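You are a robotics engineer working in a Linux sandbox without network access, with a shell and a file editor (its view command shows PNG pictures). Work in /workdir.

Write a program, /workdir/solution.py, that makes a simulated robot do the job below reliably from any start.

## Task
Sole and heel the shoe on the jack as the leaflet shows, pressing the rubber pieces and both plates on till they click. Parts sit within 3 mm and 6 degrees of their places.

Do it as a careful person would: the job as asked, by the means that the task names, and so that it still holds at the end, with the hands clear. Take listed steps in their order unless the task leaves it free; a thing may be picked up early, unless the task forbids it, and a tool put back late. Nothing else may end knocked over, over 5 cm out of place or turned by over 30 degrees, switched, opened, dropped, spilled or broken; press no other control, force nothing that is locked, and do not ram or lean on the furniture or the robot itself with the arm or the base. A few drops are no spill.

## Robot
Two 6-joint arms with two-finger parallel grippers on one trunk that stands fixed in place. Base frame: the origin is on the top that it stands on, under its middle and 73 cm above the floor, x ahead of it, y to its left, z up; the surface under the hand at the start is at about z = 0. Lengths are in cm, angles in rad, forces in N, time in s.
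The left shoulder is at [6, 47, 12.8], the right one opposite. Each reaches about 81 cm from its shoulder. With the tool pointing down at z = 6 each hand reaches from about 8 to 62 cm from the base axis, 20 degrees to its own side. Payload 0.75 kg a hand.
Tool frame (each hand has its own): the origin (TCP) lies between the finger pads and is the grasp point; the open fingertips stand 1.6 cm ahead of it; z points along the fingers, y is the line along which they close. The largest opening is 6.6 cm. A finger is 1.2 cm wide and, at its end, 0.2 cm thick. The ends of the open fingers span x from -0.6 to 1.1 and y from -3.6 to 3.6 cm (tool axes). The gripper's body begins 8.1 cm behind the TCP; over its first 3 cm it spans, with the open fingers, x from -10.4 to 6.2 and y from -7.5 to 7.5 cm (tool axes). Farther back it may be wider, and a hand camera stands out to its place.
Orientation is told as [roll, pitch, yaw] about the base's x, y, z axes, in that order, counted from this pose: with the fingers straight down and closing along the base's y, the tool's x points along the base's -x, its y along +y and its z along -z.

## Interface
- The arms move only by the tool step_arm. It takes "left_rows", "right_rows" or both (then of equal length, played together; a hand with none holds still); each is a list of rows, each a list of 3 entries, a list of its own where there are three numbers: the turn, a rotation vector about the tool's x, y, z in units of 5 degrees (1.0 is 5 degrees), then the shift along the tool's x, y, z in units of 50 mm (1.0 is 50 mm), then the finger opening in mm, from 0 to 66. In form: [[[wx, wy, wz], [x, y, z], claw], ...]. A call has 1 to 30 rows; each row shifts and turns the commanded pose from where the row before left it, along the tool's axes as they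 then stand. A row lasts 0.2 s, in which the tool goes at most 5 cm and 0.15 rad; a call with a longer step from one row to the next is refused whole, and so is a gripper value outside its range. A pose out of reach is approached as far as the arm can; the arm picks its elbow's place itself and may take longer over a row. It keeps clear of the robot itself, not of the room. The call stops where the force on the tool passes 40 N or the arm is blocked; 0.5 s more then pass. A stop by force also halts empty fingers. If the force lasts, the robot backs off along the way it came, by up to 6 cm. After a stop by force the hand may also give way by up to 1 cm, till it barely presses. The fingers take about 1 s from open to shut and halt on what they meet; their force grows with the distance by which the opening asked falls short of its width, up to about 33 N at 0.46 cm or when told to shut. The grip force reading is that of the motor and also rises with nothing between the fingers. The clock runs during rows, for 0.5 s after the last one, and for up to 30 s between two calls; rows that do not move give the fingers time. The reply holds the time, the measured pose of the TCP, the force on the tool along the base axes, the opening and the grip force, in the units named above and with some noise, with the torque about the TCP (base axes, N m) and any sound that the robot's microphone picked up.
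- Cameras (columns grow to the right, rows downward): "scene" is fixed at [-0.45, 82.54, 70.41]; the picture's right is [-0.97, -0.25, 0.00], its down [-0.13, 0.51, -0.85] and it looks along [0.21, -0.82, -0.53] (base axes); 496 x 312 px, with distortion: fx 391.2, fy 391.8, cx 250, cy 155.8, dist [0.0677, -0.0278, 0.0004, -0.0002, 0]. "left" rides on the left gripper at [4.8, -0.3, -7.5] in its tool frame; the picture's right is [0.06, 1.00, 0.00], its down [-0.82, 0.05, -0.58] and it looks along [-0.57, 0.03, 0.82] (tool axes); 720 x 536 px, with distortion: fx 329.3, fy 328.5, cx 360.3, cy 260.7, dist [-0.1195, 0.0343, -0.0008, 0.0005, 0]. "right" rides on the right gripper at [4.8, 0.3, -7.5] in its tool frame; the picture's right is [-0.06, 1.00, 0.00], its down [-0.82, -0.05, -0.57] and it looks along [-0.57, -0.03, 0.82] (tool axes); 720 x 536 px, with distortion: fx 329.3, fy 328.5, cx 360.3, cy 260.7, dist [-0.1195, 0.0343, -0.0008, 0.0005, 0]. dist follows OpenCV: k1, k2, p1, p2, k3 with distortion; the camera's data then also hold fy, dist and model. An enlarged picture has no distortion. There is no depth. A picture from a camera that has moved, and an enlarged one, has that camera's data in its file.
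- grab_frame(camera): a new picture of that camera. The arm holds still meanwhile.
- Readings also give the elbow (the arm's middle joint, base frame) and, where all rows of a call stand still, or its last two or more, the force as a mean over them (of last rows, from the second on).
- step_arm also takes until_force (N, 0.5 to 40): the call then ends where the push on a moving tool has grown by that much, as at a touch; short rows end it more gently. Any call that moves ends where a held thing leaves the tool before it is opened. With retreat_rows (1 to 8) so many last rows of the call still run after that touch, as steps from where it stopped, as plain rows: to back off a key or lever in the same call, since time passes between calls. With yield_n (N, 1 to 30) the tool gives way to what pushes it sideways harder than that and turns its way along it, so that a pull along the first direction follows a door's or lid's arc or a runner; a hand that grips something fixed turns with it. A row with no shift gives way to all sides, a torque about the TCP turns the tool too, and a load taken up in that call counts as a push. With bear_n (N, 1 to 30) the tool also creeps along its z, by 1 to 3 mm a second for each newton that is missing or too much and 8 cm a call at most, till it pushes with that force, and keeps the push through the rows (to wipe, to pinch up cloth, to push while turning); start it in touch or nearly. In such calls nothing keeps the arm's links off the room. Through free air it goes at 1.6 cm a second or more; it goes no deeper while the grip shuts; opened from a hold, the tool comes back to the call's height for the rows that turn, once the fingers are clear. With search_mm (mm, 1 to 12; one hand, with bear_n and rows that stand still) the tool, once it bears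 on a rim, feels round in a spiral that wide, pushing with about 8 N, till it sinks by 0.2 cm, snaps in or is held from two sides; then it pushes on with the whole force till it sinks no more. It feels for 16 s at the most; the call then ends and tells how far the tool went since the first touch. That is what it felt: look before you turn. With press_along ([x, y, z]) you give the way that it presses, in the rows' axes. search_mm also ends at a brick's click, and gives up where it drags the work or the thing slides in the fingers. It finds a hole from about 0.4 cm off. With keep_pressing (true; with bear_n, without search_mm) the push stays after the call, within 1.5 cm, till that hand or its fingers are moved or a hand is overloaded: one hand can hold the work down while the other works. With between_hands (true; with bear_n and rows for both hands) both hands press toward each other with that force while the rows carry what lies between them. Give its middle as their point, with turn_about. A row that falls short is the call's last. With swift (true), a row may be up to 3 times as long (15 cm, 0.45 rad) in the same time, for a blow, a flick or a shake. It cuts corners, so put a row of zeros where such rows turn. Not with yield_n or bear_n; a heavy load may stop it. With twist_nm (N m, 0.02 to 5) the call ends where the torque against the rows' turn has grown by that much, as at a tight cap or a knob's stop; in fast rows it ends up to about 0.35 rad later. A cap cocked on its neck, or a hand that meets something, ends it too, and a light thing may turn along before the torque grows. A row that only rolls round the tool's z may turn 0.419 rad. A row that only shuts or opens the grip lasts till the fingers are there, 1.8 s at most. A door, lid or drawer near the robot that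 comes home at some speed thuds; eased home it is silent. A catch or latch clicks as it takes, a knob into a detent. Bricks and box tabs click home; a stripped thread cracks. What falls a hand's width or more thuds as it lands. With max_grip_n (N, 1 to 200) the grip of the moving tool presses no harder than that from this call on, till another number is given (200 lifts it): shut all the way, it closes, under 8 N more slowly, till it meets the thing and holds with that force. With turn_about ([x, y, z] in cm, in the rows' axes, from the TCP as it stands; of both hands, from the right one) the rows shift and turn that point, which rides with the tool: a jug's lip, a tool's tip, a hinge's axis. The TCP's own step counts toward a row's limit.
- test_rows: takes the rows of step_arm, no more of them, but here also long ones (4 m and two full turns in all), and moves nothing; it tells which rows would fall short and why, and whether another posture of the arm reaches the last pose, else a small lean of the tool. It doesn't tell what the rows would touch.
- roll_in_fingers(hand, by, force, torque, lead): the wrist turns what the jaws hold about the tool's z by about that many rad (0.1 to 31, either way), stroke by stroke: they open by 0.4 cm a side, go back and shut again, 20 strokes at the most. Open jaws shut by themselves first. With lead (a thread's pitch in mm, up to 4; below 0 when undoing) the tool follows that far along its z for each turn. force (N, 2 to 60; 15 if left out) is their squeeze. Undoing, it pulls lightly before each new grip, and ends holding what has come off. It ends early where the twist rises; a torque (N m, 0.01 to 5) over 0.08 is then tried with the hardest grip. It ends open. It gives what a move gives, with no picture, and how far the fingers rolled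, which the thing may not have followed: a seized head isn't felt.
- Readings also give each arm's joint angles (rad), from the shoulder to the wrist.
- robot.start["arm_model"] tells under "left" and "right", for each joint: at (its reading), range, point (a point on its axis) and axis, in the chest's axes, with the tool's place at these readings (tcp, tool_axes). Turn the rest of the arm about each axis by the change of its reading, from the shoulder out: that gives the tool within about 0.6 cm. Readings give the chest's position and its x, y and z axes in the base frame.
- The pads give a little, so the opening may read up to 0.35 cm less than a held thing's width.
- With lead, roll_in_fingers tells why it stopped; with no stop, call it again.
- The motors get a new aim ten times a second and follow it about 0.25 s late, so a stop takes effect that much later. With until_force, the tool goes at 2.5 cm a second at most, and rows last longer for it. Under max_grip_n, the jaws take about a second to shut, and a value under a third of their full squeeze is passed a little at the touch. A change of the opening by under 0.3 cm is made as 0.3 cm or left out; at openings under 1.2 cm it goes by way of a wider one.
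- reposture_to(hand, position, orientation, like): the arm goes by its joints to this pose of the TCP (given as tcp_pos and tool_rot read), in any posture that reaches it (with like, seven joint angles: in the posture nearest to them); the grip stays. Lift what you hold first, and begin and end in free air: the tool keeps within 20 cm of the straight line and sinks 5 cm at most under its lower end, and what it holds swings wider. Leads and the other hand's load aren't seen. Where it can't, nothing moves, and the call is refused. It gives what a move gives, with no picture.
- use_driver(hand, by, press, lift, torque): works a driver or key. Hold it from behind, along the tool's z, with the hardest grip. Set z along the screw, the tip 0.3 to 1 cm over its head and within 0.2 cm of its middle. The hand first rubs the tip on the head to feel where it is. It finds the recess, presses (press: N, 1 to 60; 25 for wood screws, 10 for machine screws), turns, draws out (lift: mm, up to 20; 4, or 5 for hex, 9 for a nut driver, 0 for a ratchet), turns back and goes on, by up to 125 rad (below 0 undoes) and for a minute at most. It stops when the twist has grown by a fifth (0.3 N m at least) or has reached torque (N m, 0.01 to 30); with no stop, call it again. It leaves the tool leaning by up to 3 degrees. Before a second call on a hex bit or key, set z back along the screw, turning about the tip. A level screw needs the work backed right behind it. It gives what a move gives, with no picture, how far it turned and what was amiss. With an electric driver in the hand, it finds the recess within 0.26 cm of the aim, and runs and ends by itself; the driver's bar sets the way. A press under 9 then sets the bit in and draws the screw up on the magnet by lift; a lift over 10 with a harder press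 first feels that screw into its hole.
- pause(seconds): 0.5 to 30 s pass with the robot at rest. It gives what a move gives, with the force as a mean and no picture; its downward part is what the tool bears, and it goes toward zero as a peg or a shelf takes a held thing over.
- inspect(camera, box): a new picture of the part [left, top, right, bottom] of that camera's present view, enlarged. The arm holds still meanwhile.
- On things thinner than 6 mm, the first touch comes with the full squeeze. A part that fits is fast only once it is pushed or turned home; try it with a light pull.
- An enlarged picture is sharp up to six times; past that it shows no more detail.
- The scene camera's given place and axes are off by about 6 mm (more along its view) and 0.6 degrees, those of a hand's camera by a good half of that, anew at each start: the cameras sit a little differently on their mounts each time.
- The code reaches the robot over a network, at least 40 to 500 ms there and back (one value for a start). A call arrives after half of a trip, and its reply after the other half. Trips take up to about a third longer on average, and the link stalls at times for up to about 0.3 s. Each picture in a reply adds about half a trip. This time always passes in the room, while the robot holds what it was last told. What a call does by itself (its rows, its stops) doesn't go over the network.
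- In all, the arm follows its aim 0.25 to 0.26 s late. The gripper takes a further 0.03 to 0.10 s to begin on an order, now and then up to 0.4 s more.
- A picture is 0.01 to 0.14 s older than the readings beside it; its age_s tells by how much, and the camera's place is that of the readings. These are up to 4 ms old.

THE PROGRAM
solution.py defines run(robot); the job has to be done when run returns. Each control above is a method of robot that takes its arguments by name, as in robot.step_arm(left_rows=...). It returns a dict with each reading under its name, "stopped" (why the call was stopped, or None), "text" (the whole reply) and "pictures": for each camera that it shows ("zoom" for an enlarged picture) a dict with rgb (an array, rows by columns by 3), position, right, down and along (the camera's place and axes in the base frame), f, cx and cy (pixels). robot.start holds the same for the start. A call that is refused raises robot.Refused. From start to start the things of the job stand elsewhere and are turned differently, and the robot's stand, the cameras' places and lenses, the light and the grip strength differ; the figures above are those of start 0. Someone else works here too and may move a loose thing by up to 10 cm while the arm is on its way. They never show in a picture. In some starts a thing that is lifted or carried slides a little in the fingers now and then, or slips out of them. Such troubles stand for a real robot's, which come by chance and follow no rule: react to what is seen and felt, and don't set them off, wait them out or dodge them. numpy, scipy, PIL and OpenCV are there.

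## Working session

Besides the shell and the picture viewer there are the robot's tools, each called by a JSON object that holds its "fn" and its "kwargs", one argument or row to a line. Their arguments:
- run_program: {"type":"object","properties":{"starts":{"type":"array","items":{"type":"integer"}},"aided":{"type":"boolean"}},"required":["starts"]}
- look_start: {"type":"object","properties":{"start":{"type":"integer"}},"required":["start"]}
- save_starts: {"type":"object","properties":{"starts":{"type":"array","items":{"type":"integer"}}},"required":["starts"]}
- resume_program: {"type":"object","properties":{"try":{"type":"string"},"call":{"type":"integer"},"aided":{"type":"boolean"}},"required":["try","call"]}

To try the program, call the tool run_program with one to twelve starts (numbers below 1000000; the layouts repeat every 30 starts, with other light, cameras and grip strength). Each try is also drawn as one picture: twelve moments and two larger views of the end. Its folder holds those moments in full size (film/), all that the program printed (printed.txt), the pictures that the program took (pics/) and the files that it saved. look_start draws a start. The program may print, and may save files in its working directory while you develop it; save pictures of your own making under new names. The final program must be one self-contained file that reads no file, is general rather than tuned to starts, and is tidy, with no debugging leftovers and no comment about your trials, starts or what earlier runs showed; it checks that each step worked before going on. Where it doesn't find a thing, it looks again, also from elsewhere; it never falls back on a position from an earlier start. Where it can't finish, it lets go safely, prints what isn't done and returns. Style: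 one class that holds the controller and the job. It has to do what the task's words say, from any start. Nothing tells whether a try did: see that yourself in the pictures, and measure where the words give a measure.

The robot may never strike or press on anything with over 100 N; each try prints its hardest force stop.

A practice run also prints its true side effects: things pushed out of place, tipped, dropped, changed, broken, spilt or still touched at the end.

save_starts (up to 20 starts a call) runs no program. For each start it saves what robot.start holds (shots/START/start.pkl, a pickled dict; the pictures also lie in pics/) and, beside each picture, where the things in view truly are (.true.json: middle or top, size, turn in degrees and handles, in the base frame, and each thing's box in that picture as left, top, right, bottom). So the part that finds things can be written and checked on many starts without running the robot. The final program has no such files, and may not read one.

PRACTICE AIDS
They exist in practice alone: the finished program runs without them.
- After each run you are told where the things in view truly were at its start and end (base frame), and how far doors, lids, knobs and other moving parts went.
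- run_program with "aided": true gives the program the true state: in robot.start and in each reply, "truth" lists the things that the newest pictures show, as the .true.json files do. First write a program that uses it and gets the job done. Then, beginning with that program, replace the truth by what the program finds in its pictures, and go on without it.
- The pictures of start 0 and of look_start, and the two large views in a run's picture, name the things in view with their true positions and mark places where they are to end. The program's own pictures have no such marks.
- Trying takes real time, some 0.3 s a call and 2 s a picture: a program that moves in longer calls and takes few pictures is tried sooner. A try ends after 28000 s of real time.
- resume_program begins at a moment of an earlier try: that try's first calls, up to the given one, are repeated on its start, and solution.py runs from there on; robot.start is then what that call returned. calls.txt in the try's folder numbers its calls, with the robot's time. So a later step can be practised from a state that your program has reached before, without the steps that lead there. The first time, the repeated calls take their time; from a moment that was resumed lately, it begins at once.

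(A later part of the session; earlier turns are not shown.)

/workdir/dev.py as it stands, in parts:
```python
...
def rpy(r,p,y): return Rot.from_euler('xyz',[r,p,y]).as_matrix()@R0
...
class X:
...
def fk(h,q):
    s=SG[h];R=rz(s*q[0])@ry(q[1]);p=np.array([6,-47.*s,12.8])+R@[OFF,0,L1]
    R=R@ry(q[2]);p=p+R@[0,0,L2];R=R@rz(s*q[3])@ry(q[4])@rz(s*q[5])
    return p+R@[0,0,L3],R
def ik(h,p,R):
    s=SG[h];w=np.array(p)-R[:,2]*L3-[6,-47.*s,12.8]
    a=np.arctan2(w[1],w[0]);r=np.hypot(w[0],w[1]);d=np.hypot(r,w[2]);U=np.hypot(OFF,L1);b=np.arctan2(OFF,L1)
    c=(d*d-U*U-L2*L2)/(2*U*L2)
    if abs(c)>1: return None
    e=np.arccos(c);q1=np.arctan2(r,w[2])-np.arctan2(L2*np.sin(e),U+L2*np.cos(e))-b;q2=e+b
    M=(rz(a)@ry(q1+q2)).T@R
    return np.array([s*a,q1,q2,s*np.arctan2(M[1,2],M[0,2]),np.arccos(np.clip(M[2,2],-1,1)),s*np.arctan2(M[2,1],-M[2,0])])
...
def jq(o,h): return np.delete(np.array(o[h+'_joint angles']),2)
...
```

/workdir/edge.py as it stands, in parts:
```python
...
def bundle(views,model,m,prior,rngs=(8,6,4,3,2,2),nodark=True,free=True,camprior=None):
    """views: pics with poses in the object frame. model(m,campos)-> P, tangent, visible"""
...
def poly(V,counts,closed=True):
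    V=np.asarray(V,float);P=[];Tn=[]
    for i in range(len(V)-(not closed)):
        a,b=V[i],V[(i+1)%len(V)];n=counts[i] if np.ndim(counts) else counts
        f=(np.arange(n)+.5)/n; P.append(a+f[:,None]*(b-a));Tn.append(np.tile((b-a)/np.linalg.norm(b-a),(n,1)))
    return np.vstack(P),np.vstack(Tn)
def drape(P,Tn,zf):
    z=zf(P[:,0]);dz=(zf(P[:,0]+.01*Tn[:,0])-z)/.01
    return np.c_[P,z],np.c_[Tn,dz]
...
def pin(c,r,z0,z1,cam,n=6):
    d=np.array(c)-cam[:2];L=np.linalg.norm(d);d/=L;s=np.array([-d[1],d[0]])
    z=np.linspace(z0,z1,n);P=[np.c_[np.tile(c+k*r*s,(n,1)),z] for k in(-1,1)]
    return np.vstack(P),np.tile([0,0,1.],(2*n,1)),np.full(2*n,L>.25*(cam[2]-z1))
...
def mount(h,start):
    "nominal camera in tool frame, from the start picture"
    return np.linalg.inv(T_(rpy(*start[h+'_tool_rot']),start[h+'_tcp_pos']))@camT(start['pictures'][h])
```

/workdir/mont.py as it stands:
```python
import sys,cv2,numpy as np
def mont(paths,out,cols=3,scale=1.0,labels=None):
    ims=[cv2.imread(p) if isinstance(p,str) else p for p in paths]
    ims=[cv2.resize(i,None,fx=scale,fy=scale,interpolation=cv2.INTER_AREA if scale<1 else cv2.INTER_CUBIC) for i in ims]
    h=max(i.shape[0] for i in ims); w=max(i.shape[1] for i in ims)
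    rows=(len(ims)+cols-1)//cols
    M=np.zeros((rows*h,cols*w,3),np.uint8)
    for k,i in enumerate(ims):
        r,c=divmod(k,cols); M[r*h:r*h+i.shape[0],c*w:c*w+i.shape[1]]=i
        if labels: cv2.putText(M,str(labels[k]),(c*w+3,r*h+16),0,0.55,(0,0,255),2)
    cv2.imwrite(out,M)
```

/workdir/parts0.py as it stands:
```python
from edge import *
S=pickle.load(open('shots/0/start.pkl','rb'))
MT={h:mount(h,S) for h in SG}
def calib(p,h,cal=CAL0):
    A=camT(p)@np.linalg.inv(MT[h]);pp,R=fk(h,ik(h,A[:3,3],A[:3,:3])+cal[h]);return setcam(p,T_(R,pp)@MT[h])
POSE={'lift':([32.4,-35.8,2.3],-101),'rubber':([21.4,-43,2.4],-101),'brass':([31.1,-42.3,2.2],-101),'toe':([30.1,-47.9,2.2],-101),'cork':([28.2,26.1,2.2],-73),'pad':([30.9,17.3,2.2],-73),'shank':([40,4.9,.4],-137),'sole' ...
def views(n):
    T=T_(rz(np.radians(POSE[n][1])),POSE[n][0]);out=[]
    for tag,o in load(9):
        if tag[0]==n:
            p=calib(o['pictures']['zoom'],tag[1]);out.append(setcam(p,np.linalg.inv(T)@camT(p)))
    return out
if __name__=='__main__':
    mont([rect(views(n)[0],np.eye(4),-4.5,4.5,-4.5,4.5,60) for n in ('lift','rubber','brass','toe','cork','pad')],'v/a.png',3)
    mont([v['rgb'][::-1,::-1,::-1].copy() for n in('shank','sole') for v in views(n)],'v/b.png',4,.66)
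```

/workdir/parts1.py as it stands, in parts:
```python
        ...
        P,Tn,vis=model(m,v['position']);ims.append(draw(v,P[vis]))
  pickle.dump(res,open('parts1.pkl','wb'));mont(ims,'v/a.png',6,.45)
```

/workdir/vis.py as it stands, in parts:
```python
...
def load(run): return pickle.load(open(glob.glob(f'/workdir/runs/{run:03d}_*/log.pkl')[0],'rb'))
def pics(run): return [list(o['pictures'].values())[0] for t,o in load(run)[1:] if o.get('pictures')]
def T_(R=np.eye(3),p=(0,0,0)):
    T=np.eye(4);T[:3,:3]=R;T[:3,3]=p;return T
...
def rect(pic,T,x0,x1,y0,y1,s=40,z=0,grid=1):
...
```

{"fn": "run_program", "kwargs": {
  "starts": [1]
}}

```text
start 1: the program ran to its end; ended at 122 s after 125 calls; force stops 1, the hardest at 53 N; side effects: none; picture: runs/012_start1/film.png
truly, at the start (base frame, cm): steel shank middle [40.0, 41.2, 0.9], turned 179.0 degrees; cork filler middle [37.0, 32.5, 2.0], turned -90.0 degrees; leather outsole middle [17.1, 27.8, 0.8], turned -76.0 degrees; brown heel lift middle [24.0, -17.1, 2.1], turned -107.0 degrees; tan heel lift middle [32.9, -19.8, 2.1], turned -107.0 degrees; brown heel lift middle [30.2, -28.6, 2.1], turned -107.0 degrees; tan heel lift middle [21.3, -25.9, 2.1], turned -107.0 degrees; rubber heel piece middle [18.6, -34.7, 2.1], turned -107.0 degrees; brass heel plate middle [28.3, -34.9, 1.8], turned -107.0 degrees; steel toe plate middle [26.7, -40.4, 2.0], turned -107.0 degrees; rubber grip pad middle [37.0, 23.3, 1.8], turned -90.0 degrees; lasted shoe middle [27.5, 4.0, 10.3], turned -90.0 degrees; heel parts board middle [25.7, -27.4, 0.9], turned -107.0 degrees; leaflet middle [54.0, -11.6, 13.3], turned -79.0 degrees; sole parts board middle [31.0, 34.0, 1.8], turned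 -90.0 degrees
truly, at the end (base frame, cm): steel shank middle [40.0, 41.2, 0.9], turned 179.0 degrees; cork filler middle [37.0, 32.5, 2.0], turned -90.0 degrees; leather outsole middle [17.1, 27.8, 0.8], turned -76.0 degrees; brown heel lift middle [24.0, -17.1, 2.1], turned -107.0 degrees; tan heel lift middle [32.9, -19.8, 2.1], turned -107.0 degrees; brown heel lift middle [30.2, -28.6, 2.1], turned -107.0 degrees; tan heel lift middle [21.3, -25.9, 2.1], turned -107.0 degrees; rubber heel piece middle [18.6, -34.7, 2.1], turned -107.0 degrees; brass heel plate middle [28.3, -34.9, 1.8], turned -107.0 degrees; steel toe plate middle [26.7, -40.4, 2.0], turned -107.0 degrees; rubber grip pad middle [37.0, 23.3, 1.8], turned -90.0 degrees; lasted shoe middle [27.5, 4.0, 10.3], turned -90.0 degrees; sole parts board middle [31.0, 34.0, 1.8], turned -90.0 degrees; leaflet middle [54.0, -11.6, 13.3], turned -79.0 degrees; heel parts board middle [25.7, -27.4, 0.9], turned -107.0 degrees
1 left 2.0 None [30. 32. 20.] dq [ 6.231 26.859 -3.731 -2.571  6.763  0.757]
[ 0.559 -0.245  1.929 -0.     1.458  2.129]
2 right 4.0 None [27.5  6.  21. ] dq [ -3.022   3.867   0.301  -0.565   3.389 -10.564]
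[1.119 0.49  0.998 0.202 1.251 2.665]
114 left 106.3 None [45. 48. 10.] dq [ 3.189  0.02  15.972 -2.514  1.97   8.133]
115 left t 108.0 at [44.92 47.99  4.9 ] err [-0.08 -0.01 -0.1 ] [-0.    0.57  0.11] None [2.3, 1.3, 4.9] 0.0 24.5
116 left t 110.8 at [44.95 47.99  1.61] err [-0.05 -0.01  2.61] [0.  0.4 0. ] stopped in row 11 (left hand): the force on the tool changed by as much as was asked; the commanded pose now lies on the row's line, as far along as the tool got [-2.5, -1.4, 2.3] 0.0 24.4
    ["stopped in row 11 (left hand): the force on the tool changed by as much as was asked; the commanded pose now lies on the row's line, as far along as the tool got"]
[44.95, 47.99, 1.62] [-1.8, -1.1, -0.3] [0.0, 0.007, 0.0]
[44.96, 47.99, 1.62] [-1.8, -0.7, -0.2] [0.0, 0.007, 0.0]
[44.53, 48.02, 5.56] [-1.7, -0.6, -7.0] [0.0, 0.032, 0.002]
[45.13, 48.0, 4.27] [2.3, -0.1, 4.1] [0.002, -0.005, 0.002]
[45.16, 48.0, 3.21] [2.2, -0.2, 4.4] [0.0, -0.005, 0.002] None
[45.14, 48.0, 2.23] [1.5, 0.6, 4.5] [0.0, -0.005, 0.0] None
[45.25, 48.0, 1.61] [-1.7, 0.5, 13.6] [0.0, -0.007, 0.0] None
[45.24, 48.01, 1.57] [-7.0, -0.5, 33.7] [0.0, -0.016, 0.0] None
[45.24, 48.12, 1.63] [1.1, 0.2, 3.4] [0.001, -0.019, 0.0] stopped in row 2 (left hand): the force on the tool passed its limit at 53 N (the readings are from after the stop); the commanded pose is now the measured one
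[44.73, 48.11, 10.46] [-1.6, -0.3, -6.7] [0.002, 0.007, 0.0]
```

```bash
cd /workdir && cat > t.py <<'E'
from vis import *
import matplotlib; matplotlib.use('Agg'); import matplotlib.pyplot as plt
log=load(12);Q=[o for t,o in log if t=='Q'][0]
S=[(t[1],o) for t,o in log if t[0]=='s']
fig,ax=plt.subplots(2,6,figsize=(19,7))
for r,h in enumerate(Q):
    c=np.array([d for d,o in S])*1000
    q=np.array([ik(h,o[h+'_tcp_pos'],rpy(*o[h+'_tool_rot']))-Q[h] for d,o in S])*1000
    j=np.array([jq(o,h)-Q[h] for d,o in S])*1000
    for k in range(6): ax[r,k].plot(c[:,k],q[:,k],'.-',ms=3,lw=.5);ax[r,k].plot(c[:,k],j[:,k],'r.',ms=2);ax[r,k].grid();ax[r,k].set_title(f'{h}{k}')
    print(h,np.median(abs(q-j),0),np.abs(np.array([fk(h,jq(o,h))[0]-o[h+'_tcp_pos'] for d,o in S])).mean(0))
plt.tight_layout();plt.savefig('v/a.png',dpi=90)
E
rm v/a.png; python t.py
```

```text
Traceback (most recent call last):
  File "/workdir/t.py", line 2, in <module>
    import matplotlib; matplotlib.use('Agg'); import matplotlib.pyplot as plt
    ^^^^^^^^^^^^^^^^^
ModuleNotFoundError: No module named 'matplotlib'
```

```bash
cd /workdir && cat > plot.py <<'E'
import cv2,numpy as np
def plot(series,title='',w=320,h=320):
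    im=np.full((h,w,3),255,np.uint8);X=np.concatenate([s[0] for s in series]);Y=np.concatenate([s[1] for s in series])
    x0,x1,y0,y1=X.min(),X.max()+1e-9,Y.min(),Y.max()+1e-9
    f=lambda x,y:(int(30+(x-x0)/(x1-x0)*(w-40)),int(h-20-(y-y0)/(y1-y0)*(h-40)))
    def ticks(a,b):
        st=10**np.floor(np.log10((b-a)/3));st*=5 if (b-a)/st>20 else 2 if (b-a)/st>10 else 1
        return np.arange(np.ceil(a/st)*st,b,st)
    for t in ticks(x0,x1): cv2.line(im,f(t,y0),f(t,y1),(225,225,225));cv2.putText(im,'%g'%round(t,4),(f(t,y0)[0]-8,h-5),0,.35,(0,0,0))
    for t in ticks(y0,y1): cv2.line(im,f(x0,t),f(x1,t),(225,225,225));cv2.putText(im,'%g'%round(t,4),(0,f(x0,t)[1]+3),0,.35,(0,0,0))
    for (x,y,*o),c in zip(series,[(200,0,0),(0,0,230),(0,150,0),(150,0,150),(0,150,200),(0,0,0)]*3):
        P=[f(a,b) for a,b in zip(x,y)]
        if not o: cv2.polylines(im,[np.array(P)],False,c,1,cv2.LINE_AA)
        for p in P: cv2.circle(im,p,2 if not o else 1,c,-1)
    cv2.putText(im,title,(40,14),0,.5,(0,0,0));return im
E
cat > t.py <<'E'
from vis import *
from plot import plot
log=load(12);Q=[o for t,o in log if t=='Q'][0]
S=[(t[1],o) for t,o in log if t[0]=='s'];ims=[]
for r,h in enumerate(Q):
    c=np.array([d for d,o in S])*1000
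    q=np.array([ik(h,o[h+'_tcp_pos'],rpy(*o[h+'_tool_rot']))-Q[h] for d,o in S])*1000
    j=np.array([jq(o,h)-Q[h] for d,o in S])*1000
    for k in range(6): ims.append(plot([(c[:,k],q[:,k]),(c[:,k],j[:,k],1)],f'{h}{k}'))
    print(h,np.median(abs(q-j),0),np.std(np.array([fk(h,jq(o,h))[0]-o[h+'_tcp_pos'] for d,o in S]),0))
mont(ims,'v/a.png',6)
E
python t.py
```

```text
Traceback (most recent call last):
  File "/workdir/t.py", line 6, in <module>
    c=np.array([d for d,o in S])*1000
      ~~~~~~~~^^^^^^^^^^^^^^^^^^
ValueError: setting an array element with a sequence. The requested array has an inhomogeneous shape after 1 dimensions. The detected shape was (111,) + inhomogeneous part.
```

View /workdir/v/a.png

```text
The path /workdir/v/a.png does not exist. Please provide a valid path.
```

```bash
cd /workdir && sed -i "s/if t\[0\]=='s'\]/if isinstance(t,tuple)]/" t.py && python t.py
```

```text
left [0.646 0.419 0.631 0.718 0.656 1.077] [0.022 0.02  0.024]
right [0.476 0.694 1.256 0.646 1.486 0.974] [0.035 0.021 0.044]
```

View /workdir/v/a.png

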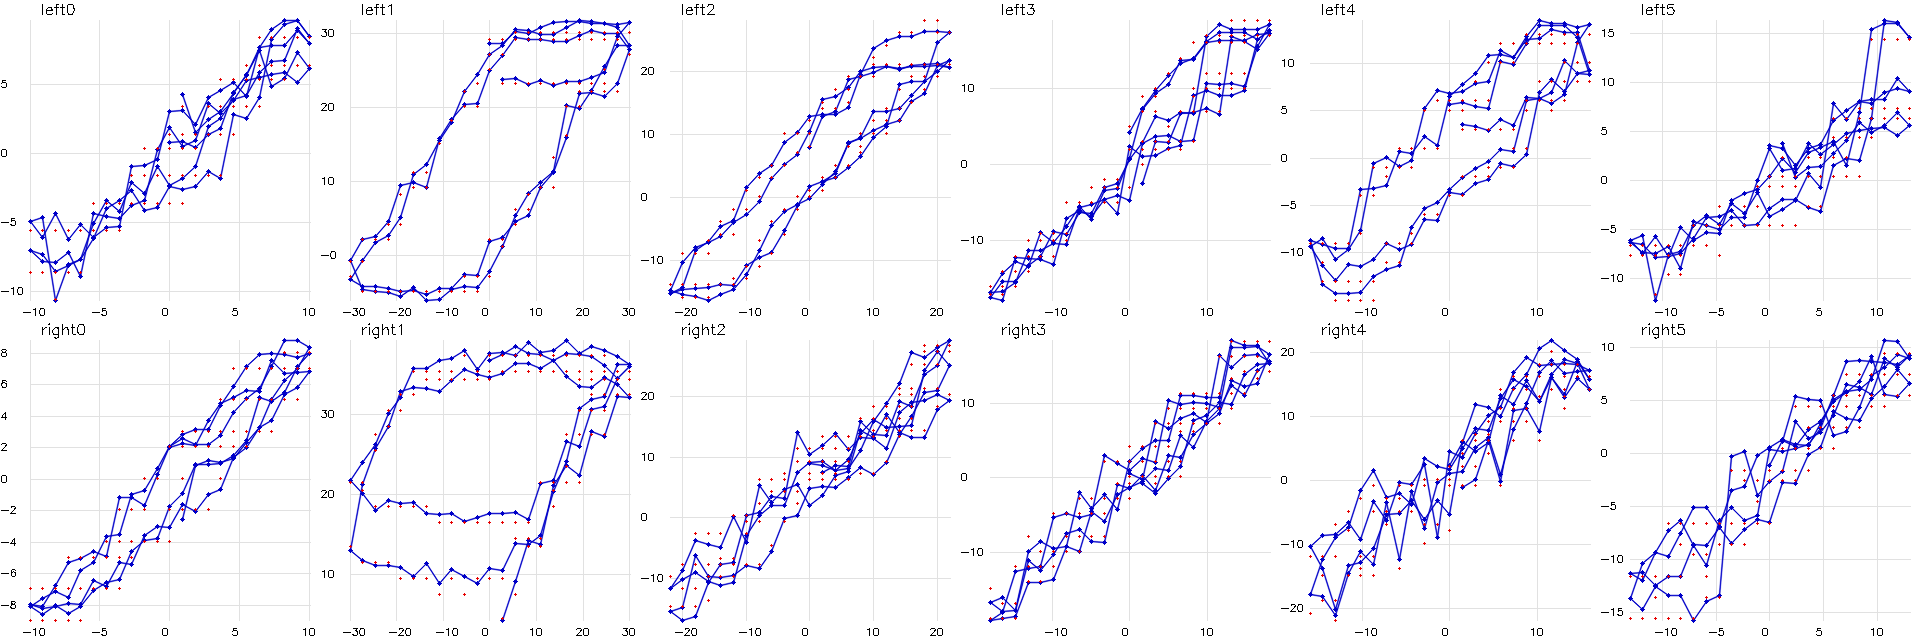

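```bash
cd /workdir
cat > t.py <<'E'
from parts1 import *
R=pickle.load(open('parts1.pkl','rb'))
im=np.full((620,1600,3),255,np.uint8);f=lambda V:(np.c_[(V[:,0]+13)*60,(5-V[:,1])*60]*16).astype(int)
def pl(V,c): cv2.polylines(im,[f(V)],True,c,1,cv2.LINE_AA,4)
pl(SV,(0,0,0))
for n,c,off in(('lift',(0,0,255),None),('rubber',(0,160,0),None),('toe',(255,0,0),None),('brass',(0,160,200),(-11.0,0)),('cork',(200,0,200),(5.87,-.06)),('pad',(100,100,100),(5.63,-.035))):
    th,r,H,V=R[n]
    if off is None: off=np.array((-9.995,.008) if n!='toe' else (10.605,.75))-H[0]
    print(n,th,r,off,H+off,(V+off).min(0),(V+off).max(0));pl(V+off,c)
cv2.imwrite('v/a.png',im)
import json
for t in json.load(open('shots/1/pics/000_right.true.json'))['things']+json.load(open('shots/1/pics/000_left.true.json'))['things']: print(t['name'],t['size'],t['foot_top_z'],t.get('handles'))
ims=[]
for r in (4,5,6,7,8,9):
    try: P=pics(r)
    except Exception as e: continue
    for i,p in enumerate(P):
        if abs(p['along'][2])<.55: ims.append(cv2.putText(p['rgb'][...,::-1].copy(),f'{r}:{i}',(10,40),0,1.4,(0,0,255),3))
print(len(ims));mont(ims[:18],'v/b.png',6,.42)
E
python t.py
```

```text
lift 0.451442049618277 0.2741534087638886 [-8.895  0.011] [[-9.995  0.008]
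 [-7.368  0.008]] [-12.495  -3.075] [-5.294  3.096]
rubber 0.5637483175617051 0.23798042711967873 [-8.938  0.013] [[ -9.995   0.008]
 [ -7.368   0.008]
 [-10.944   1.307]
 [-10.947  -1.289]] [-12.49   -3.054] [-5.385  3.08 ]
toe 0.401861672392989 0.24562160778305792 [10.974 -0.344] [[10.605  0.75 ]
 [10.605 -1.631]] [ 9.622 -3.683] [12.325  2.996]
brass 0.36935480355949907 0.25 (-11.0, 0) [] [-12.323  -2.735] [-9.677  2.735]
cork 0.3202174237068887 0.25 (5.87, -0.06) [] [ 2.982 -2.45 ] [8.758 2.33 ]
pad 0.32261780368713844 0.25 (5.63, -0.035) [] [ 2.328 -2.715] [8.932 2.645]
steel shank [8.8, 1.4, 2.1] [-0.3, 2.1] None
cork filler [5.8, 4.8, 0.4] [1.8, 2.2] None
leather outsole [25.0, 9.0, 2.3] [-1.2, 2.8] None
brown heel lift [7.1, 6.2, 0.5] [1.8, 2.3] None
tan heel lift [7.1, 6.2, 0.5] [1.8, 2.3] None
brown heel lift [7.1, 6.2, 0.5] [1.8, 2.3] None
tan heel lift [7.1, 6.2, 0.5] [1.8, 2.3] None
rubber heel piece [7.1, 6.2, 0.6] [1.8, 2.4] None
brass heel plate [2.7, 5.5, 0.8] [1.4, 2.2] None
steel toe plate [2.7, 6.8, 0.4] [1.8, 2.2] None
rubber grip pad [6.6, 5.4, 1.0] [1.4, 2.3] None
lasted shoe [25.0, 9.0, 11.8] [4.4, 16.3] None
heel parts board [28.0, 18.0, 1.8] [0.0, 1.8] None
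leaflet [42.0, 19.3, 26.5] [0.0, 26.5] None
sole parts board [28.0, 18.0, 3.6] [0.0, 3.6] None
steel shank [8.8, 1.4, 2.1] [-0.3, 2.1] None
cork filler [5.8, 4.8, 0.4] [1.8, 2.2] None
leather outsole [25.0, 9.0, 2.3] [-1.2, 2.8] None
brown heel lift [7.1, 6.2, 0.5] [1.8, 2.3] None
tan heel lift [7.1, 6.2, 0.5] [1.8, 2.3] None
brown heel lift [7.1, 6.2, 0.5] [1.8, 2.3] None
tan heel lift [7.1, 6.2, 0.5] [1.8, 2.3] None
rubber heel piece [7.1, 6.2, 0.6] [1.8, 2.4] None
brass heel plate [2.7, 5.5, 0.8] [1.4, 2.2] None
steel toe plate [2.7, 6.8, 0.4] [1.8, 2.2] None
rubber grip pad [6.6, 5.4, 1.0] [1.4, 2.3] None
lasted shoe [25.0, 9.0, 11.8] [4.4, 16.3] None
heel parts board [28.0, 18.0, 1.8] [0.0, 1.8] None
leaflet [42.0, 19.3, 26.5] [0.0, 26.5] None
sole parts board [28.0, 18.0, 3.6] [0.0, 3.6] None
49
```

View /workdir/v/a.png

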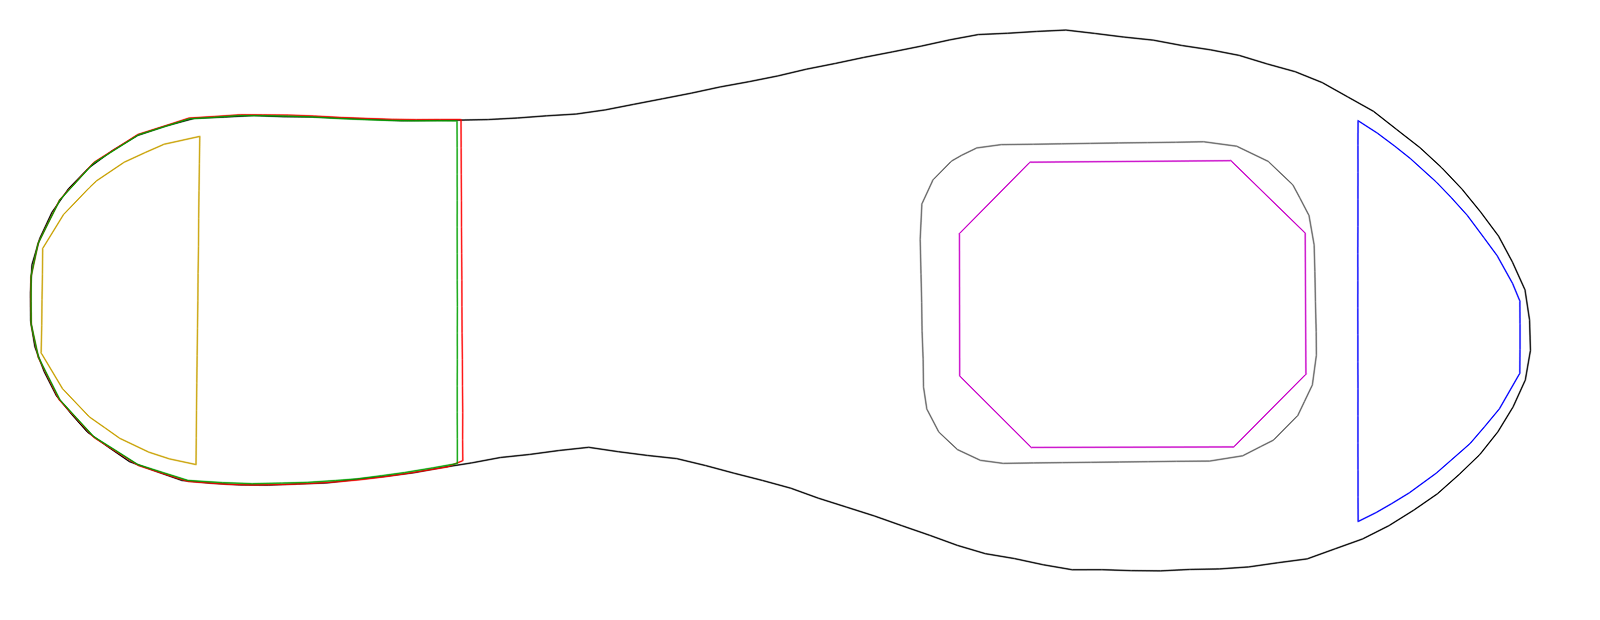

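View /workdir/v/b.png

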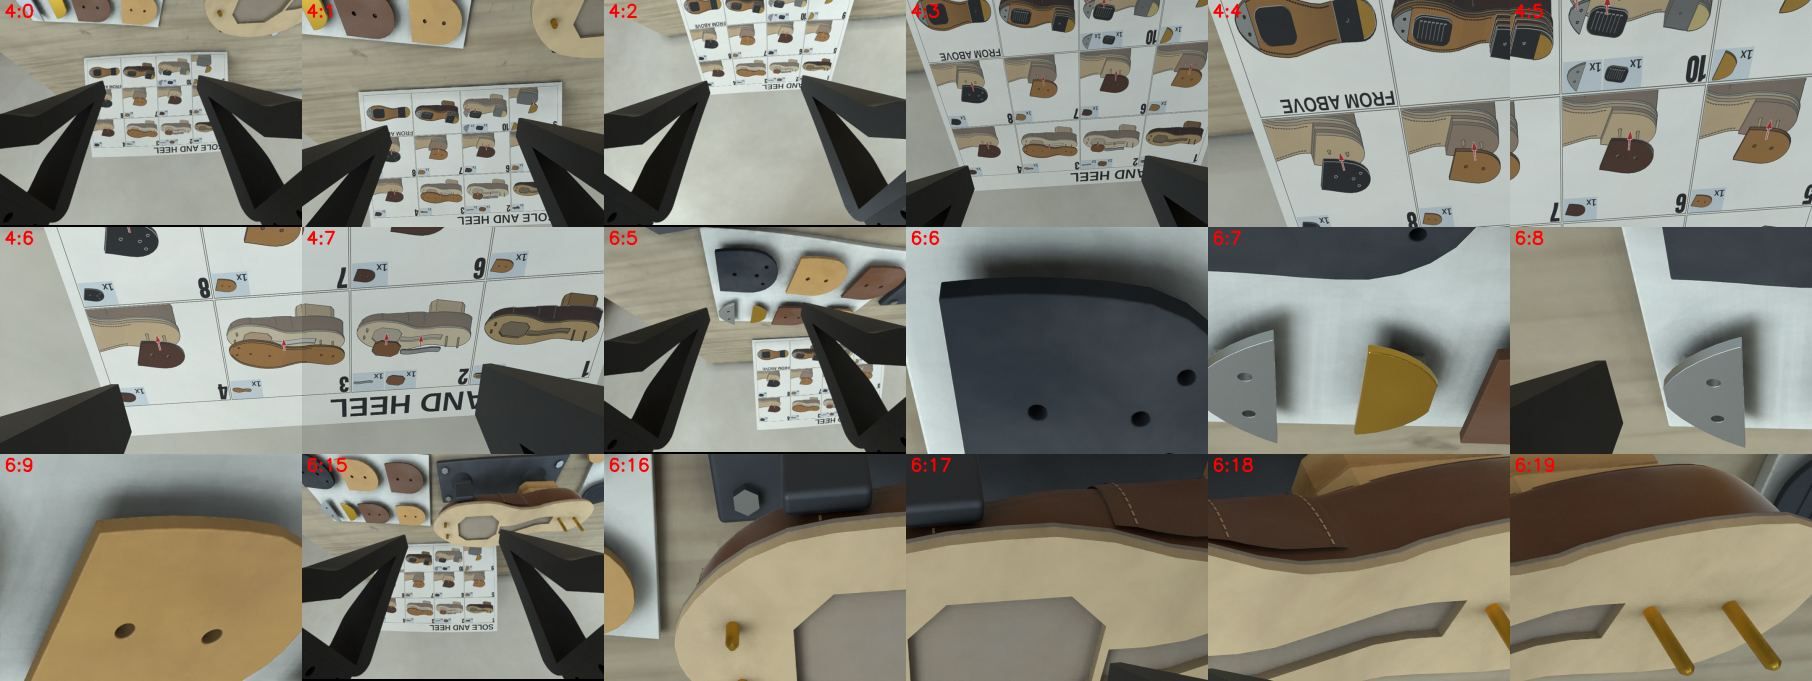

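```bash
cd /workdir && cat > ba2.py <<'E'
from edge import *
import ba1
ms,views=pickle.load(open('ba1.pkl','rb'));SV=ba1.V0+ba1.N0*ms[-120:,None]
X=-12.5*np.cos(np.arange(25)*np.pi/24)
i0,i1=SV[:,0].argmin(),SV[:,0].argmax();A=np.roll(SV,-i0,0);k=(i1-i0)%120
a,b=A[:k+1],np.vstack([A[k:],A[:1]])[::-1]
lo,hi=np.interp(X,*a.T),np.interp(X,*b.T)
if lo[12]>hi[12]: lo,hi=hi,lo
lo[0]-=.2;hi[0]+=.2;lo[-1]-=.2;hi[-1]+=.2
m0=np.r_[ms[:22],-1.87,3.55,2.12,.175,1.8,lo,hi]
def model(m,cam):
    a,b,w,c,oy,s0,s1,sw,y0,y1,ax,ay,bx,by,r,ph,t1x,t1y,t2x,t2y,r2,th,kc,k1,k2,z1,z2=m[:27]
    zf=lambda x:13.35+np.interp(x,kc+np.array([-k1,-k2,k2,k1]),[0,z1,z2-z1,z2])
    V=np.vstack([np.c_[X,m[27:52]],np.c_[X,m[52:]][::-1]]);out=[]
    out.append(drape(*poly(V,5),zf))
    out.append(drape(*poly(np.array([(a,w-c),(a+c,w),(b-c,w),(b,w-c),(b,c-w),(b-c,-w),(a+c,-w),(a,c-w)])+[0,oy],[6,12,6,10,6,12,6,10]),zf))
    out.append(drape(*poly([(s0,y0+sw),(s1,y1+sw),(s1,y1-sw),(s0,y0-sw)],[36,6,36,6]),zf))
    out=[(P,Tn,np.ones(len(P),bool)) for P,Tn in out]
    out+=[pin([ax,ay],r,zf(-10)+.2,ph-.4,cam,10),pin([bx,by],r,zf(-10)+.2,ph-.4,cam,10),pin([t1x,t1y],r2,zf(10)+.15,zf(10)+.5,cam,4),pin([t2x,t2y],r2,zf(10)+.15,zf(10)+.5,cam,4)]
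    return [np.concatenate(k) for k in zip(*out)]
def prior(m): return np.r_[(m[27:52].min()+m[52:].max())*300,(m[11]-m[13])*1000,(m-m0)*1]
if __name__=='__main__':
    m=bundle(views,model,m0,prior,(6,4,3,3,2,2))
    print(m[:27]);print(m[27:52].round(3).tolist());print(m[52:].round(3).tolist());pickle.dump((m,views),open('ba2.pkl','wb'))
    import io
    L=[]
    for s in range(30):
        d=pickle.load(open(f'shots/{s}/start.pkl','rb'));L.append([mount(h,d)[:3] for h in SG])
    L=np.array(L);print(L.mean(0).round(4),L.std(0).max((1,2)))
    for M in L.mean(0): print(Rot.from_matrix(M[:,:3]).as_rotvec().round(4),M[:,3].round(3))
    print({k:v for k,v in d['pictures']['left'].items() if k!='rgb'})
E
python ba2.py; cat > t.py <<'E'
from edge import *
m,views=pickle.load(open('ba2.pkl','rb'))
ims=[]
for s in (1,5,7,12,19,20):
    ims.append(cv2.resize(cv2.imread(f'shots/{s}/pics/000_scene.png'),None,fx=1.3,fy=1.3,interpolation=cv2.INTER_CUBIC))
mont(ims,'v/a.png',3)
E
python t.py
```

```text
6 [(435, 0.11), (426, 0.09), (419, 0.1), (458, 0.13), (456, 0.12), (456, 0.18)]
4 [(458, 0.06), (425, 0.07), (418, 0.09), (457, 0.08), (455, 0.1), (456, 0.14)]
3 [(458, 0.06), (431, 0.06), (416, 0.08), (456, 0.07), (454, 0.09), (454, 0.14)]
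3 [(458, 0.06), (431, 0.06), (416, 0.08), (456, 0.07), (452, 0.09), (454, 0.14)]
2 [(458, 0.06), (430, 0.06), (416, 0.08), (455, 0.07), (453, 0.09), (451, 0.14)]
2 [(458, 0.05), (430, 0.05), (416, 0.07), (455, 0.07), (452, 0.09), (451, 0.14)]
[ 2.916  8.846  2.467  1.193 -0.062 -6.354  2.629  0.77   0.377  0.382 -9.997 -0.004 -7.367 -0.004  0.187 16.3   10.615  0.754 10.624 -1.631  0.191 16.    -1.863  3.381
  2.112  0.185  1.805]
[-0.389, -0.925, -1.606, -2.219, -2.718, -3.03, -3.097, -3.058, -2.905, -2.649, -2.459, -2.661, -3.085, -3.62, -4.178, -4.482, -4.509, -4.465, -4.298, -3.891, -3.329, -2.703, -2.048, -1.41, -0.967]
[0.414, 0.91, 1.592, 2.203, 2.69, 3.007, 3.071, 3.037, 2.988, 3.009, 3.115, 3.421, 3.753, 4.097, 4.422, 4.509, 4.331, 4.099, 3.734, 3.142, 2.419, 1.662, 0.931, 0.242, -0.212]
[[[ 0.06  -0.817 -0.574  4.796]
  [ 0.998  0.049  0.034 -0.308]
  [-0.    -0.575  0.818 -7.392]]

 [[-0.06  -0.817 -0.574  4.786]
  [ 0.998 -0.049 -0.034  0.303]
  [-0.    -0.575  0.818 -7.52 ]]] [0.066 0.085]
[-0.49  -0.462  1.46 ] [ 4.796 -0.308 -7.392]
[-0.469 -0.498  1.575] [ 4.786  0.303 -7.52 ]
{'position': array([23.06, 21.73, 39.22]), 'right': array([-0.059,  0.998,  0.007]), 'down': array([0.82 , 0.044, 0.571]), 'along': array([ 0.57 ,  0.039, -0.821]), 'f': 329.3, 'cx': 360.3, 'cy': 260.7, 'fy': 328.5, 'dist': array([-0.119,  0.034, -0.001,  0.001,  0.   ]), 'model': 'radial', 'age_s': 0.052}
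```

View /workdir/v/a.png

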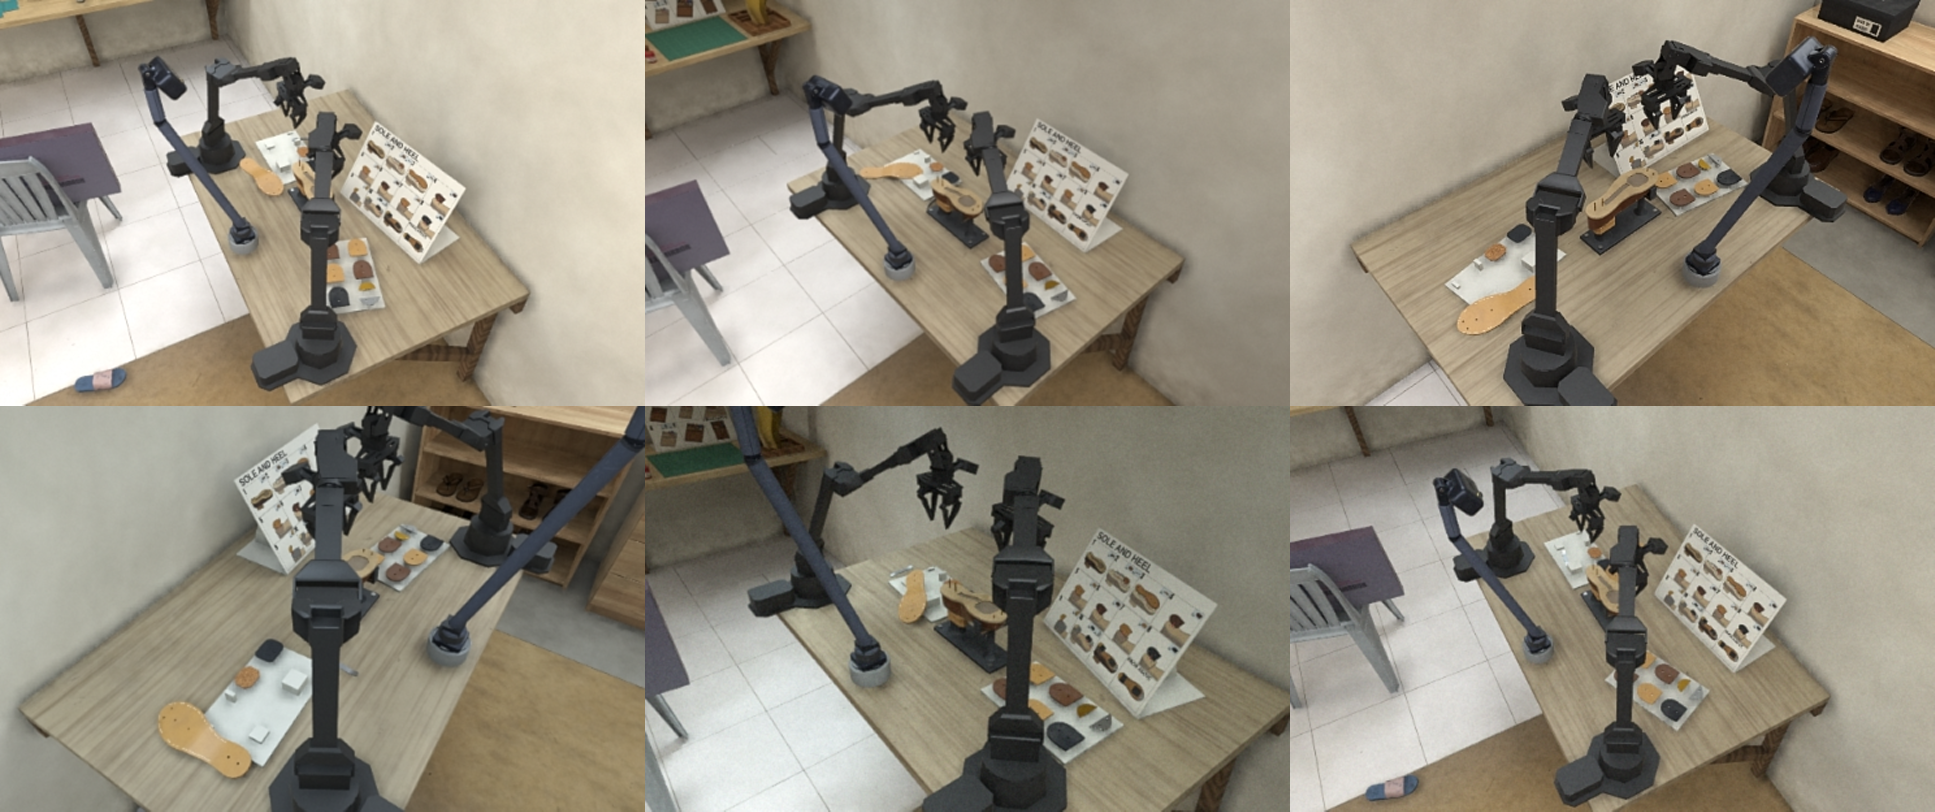

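```bash
mkdir -p /workdir/src && cd /workdir && cat > t.py <<'E'
from edge import *
import json
# boards and jack seen from above, for measuring
ims=[]
for s,h,n in((12,'left','sole parts board'),(17,'left','sole parts board'),(0,'right','heel parts board')):
    d=pickle.load(open(f'shots/{s}/start.pkl','rb'));t=[t for t in json.load(open(f'shots/{s}/pics/000_{h}.true.json'))['things'] if t['name']==n][0]
    ims.append(rect(d['pictures'][h],T_(rz(np.radians(t['yaw'])),[*t['centre'][:2],0]),-17,17,-12,12,18,.8,2))
m,views=pickle.load(open('ba2.pkl','rb'))
for v in views[:3]: ims.append(rect(v,np.eye(4),-17,17,-12,12,18,1.2,2))
mont(ims,'v/a.png',3)
print([ (r,len(pics(r))) for r in (4,5,6,7,8,9)])
E
python t.py; cat parts0.py parts2.py | head -60
```

```text
[(4, 8), (5, 13), (6, 26), (7, 0), (8, 11), (9, 46)]
from edge import *
S=pickle.load(open('shots/0/start.pkl','rb'))
MT={h:mount(h,S) for h in SG}
def calib(p,h,cal=CAL0):
    A=camT(p)@np.linalg.inv(MT[h]);pp,R=fk(h,ik(h,A[:3,3],A[:3,:3])+cal[h]);return setcam(p,T_(R,pp)@MT[h])
POSE={'lift':([32.4,-35.8,2.3],-101),'rubber':([21.4,-43,2.4],-101),'brass':([31.1,-42.3,2.2],-101),'toe':([30.1,-47.9,2.2],-101),'cork':([28.2,26.1,2.2],-73),'pad':([30.9,17.3,2.2],-73),'shank':([40,4.9,.4],-137),'sole':([12.9,15.5,1.2],155)}
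def views(n):
    T=T_(rz(np.radians(POSE[n][1])),POSE[n][0]);out=[]
    for tag,o in load(9):
        if tag[0]==n:
            p=calib(o['pictures']['zoom'],tag[1]);out.append(setcam(p,np.linalg.inv(T)@camT(p)))
    return out
if __name__=='__main__':
    mont([rect(views(n)[0],np.eye(4),-4.5,4.5,-4.5,4.5,60) for n in ('lift','rubber','brass','toe','cork','pad')],'v/a.png',3)
    mont([v['rgb'][::-1,::-1,::-1].copy() for n in('shank','sole') for v in views(n)],'v/b.png',4,.66)
from parts1 import *
import io,contextlib
KX=ba1.KX;ZS=ms[22:22+len(KX)]-13.35
NS=normals(SV)
def smodel(m,cam):
    zf=lambda x:np.interp(x,KX,ZS)*m[2]
    P,Tn=drape(*poly(SV+NS*m[-120:,None],2),zf)
    face=((cam[:2]-P[:,:2])*np.c_[Tn[:,1],-Tn[:,0]]).sum(1)/np.linalg.norm(cam-P,axis=1)*np.sign(np.sum(SV[:,0]*np.roll(SV[:,1],-1)-SV[:,1]*np.roll(SV[:,0],-1)))
    out=[(P,Tn,(face<0)|(face>.25)),(P-[0,0,m[0]],Tn,face>.25)]
    for k in range(6):
        c=m[3+2*k:5+2*k];out.append((*circ(c,m[1],zf(c[0]),12),np.ones(12,bool)))
    return [np.concatenate(k) for k in zip(*out)]
s0=np.r_[.5,.25,1,-9.995,0.008,-7.368,.008,10.6,.748,10.61,-1.633,3.55,0,7.7,0,np.zeros(120)]
def sprior(m): return np.r_[(m[3:7]-s0[3:7])*[300,300,10,10],(m[7]+m[9]-21.21)*300,(m[8]+m[10]+.885)*300,m[-120:]*5,np.diff(m[-120:])*30,(m[2]-1)*30]
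vs=[]
for v in views("sole")[:4]:
    v=setcam(v,T_(p=[0,0,1.15-.5])@T_(ry(np.radians(-7)))@camT(v));v['R0']=camT(v)[:3,:3];v['sR']=2
    P,Tn,vis=smodel(s0,v['position']);s,w=shift_search(v,P[vis][::2],Tn[vis][::2],45,.35,(-2,0,2),(-.04,0,.04))
    w,fr,md=fitpose(w,lambda c:smodel(s0,c),(16,12,12,8,8,6,4),False);print(s,fr,md);vs.append(w)
with contextlib.redirect_stdout(io.StringIO()) as f: m=bundle(vs,smodel,s0,sprior,(8,6,4,4,3,3,2),False)
print(f.getvalue().split('\n')[-2]);print(m[:15],m[-120::4])
pickle.dump(m,open('sole.pkl','wb'))
ims=[]
for v in vs[:4]:
    P,Tn,vis=smodel(m,v['position']);ims.append(draw(v,P[vis]))
# shank
HX=np.arange(-4.4,4.41,.4)
def kmodel(m,cam):
    th,L,w,c=m[:4];zf=lambda x:np.interp(x,HX,m[4:])
    V=np.array([(-L,w-c),(-L,c-w),(c-L,-w),(L-c,-w),(L,c-w),(L,w-c),(L-c,w),(c-L,w)])
    P,Tn=drape(*poly(V,[8,3,60,3,8,3,60,3]),zf)
    face=((cam[:2]-P[:,:2])*np.c_[Tn[:,1],-Tn[:,0]]).sum(1)/np.linalg.norm(cam-P,axis=1)
    return [np.concatenate(k) for k in zip((P,Tn,(face<0)|(face>.25)),(P-[0,0,th],Tn,face>.25))]
k0=np.r_[.3,4.4,.7,.3,np.interp(HX-1.87,KX,ZS)-.9+.15]
def kprior(m): return np.r_[(m[1]-4.4)*300,(m[4]-k0[4])*300,(m[-1]-k0[-1])*300,np.diff(m[4:],2)*10]
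vs=[]
for v in views('shank'):
    v=setcam(v,T_(ry(np.radians(-14)))@camT(v));v['R0']=camT(v)[:3,:3];v['sR']=.5
    P,Tn,vis=kmodel(k0,v['position']);s,w=shift_search(v,P[vis][::2],Tn[vis][::2],45,.35,(-2,0,2),(-.04,0,.04))
    w,fr,md=fitpose(w,lambda c:kmodel(k0,c),(12,8,8,6,4),False);print(s,fr,md);vs.append(w)
with contextlib.redirect_stdout(io.StringIO()) as f: m=bundle(vs,kmodel,k0,kprior,(8,6,4,4,3,3,2),False)
print(f.getvalue().split('\n')[-2]);print(m[:4],'\n',m[4:],'\n',m[4:]-k0[4:],'\n',m[4:]+m[4:][::-1])
pickle.dump(m,open('shank.pkl','wb'))
for v in vs[:4]:
    P,Tn,vis=kmodel(m,v['position']);ims.append(draw(v,P[vis]))
```

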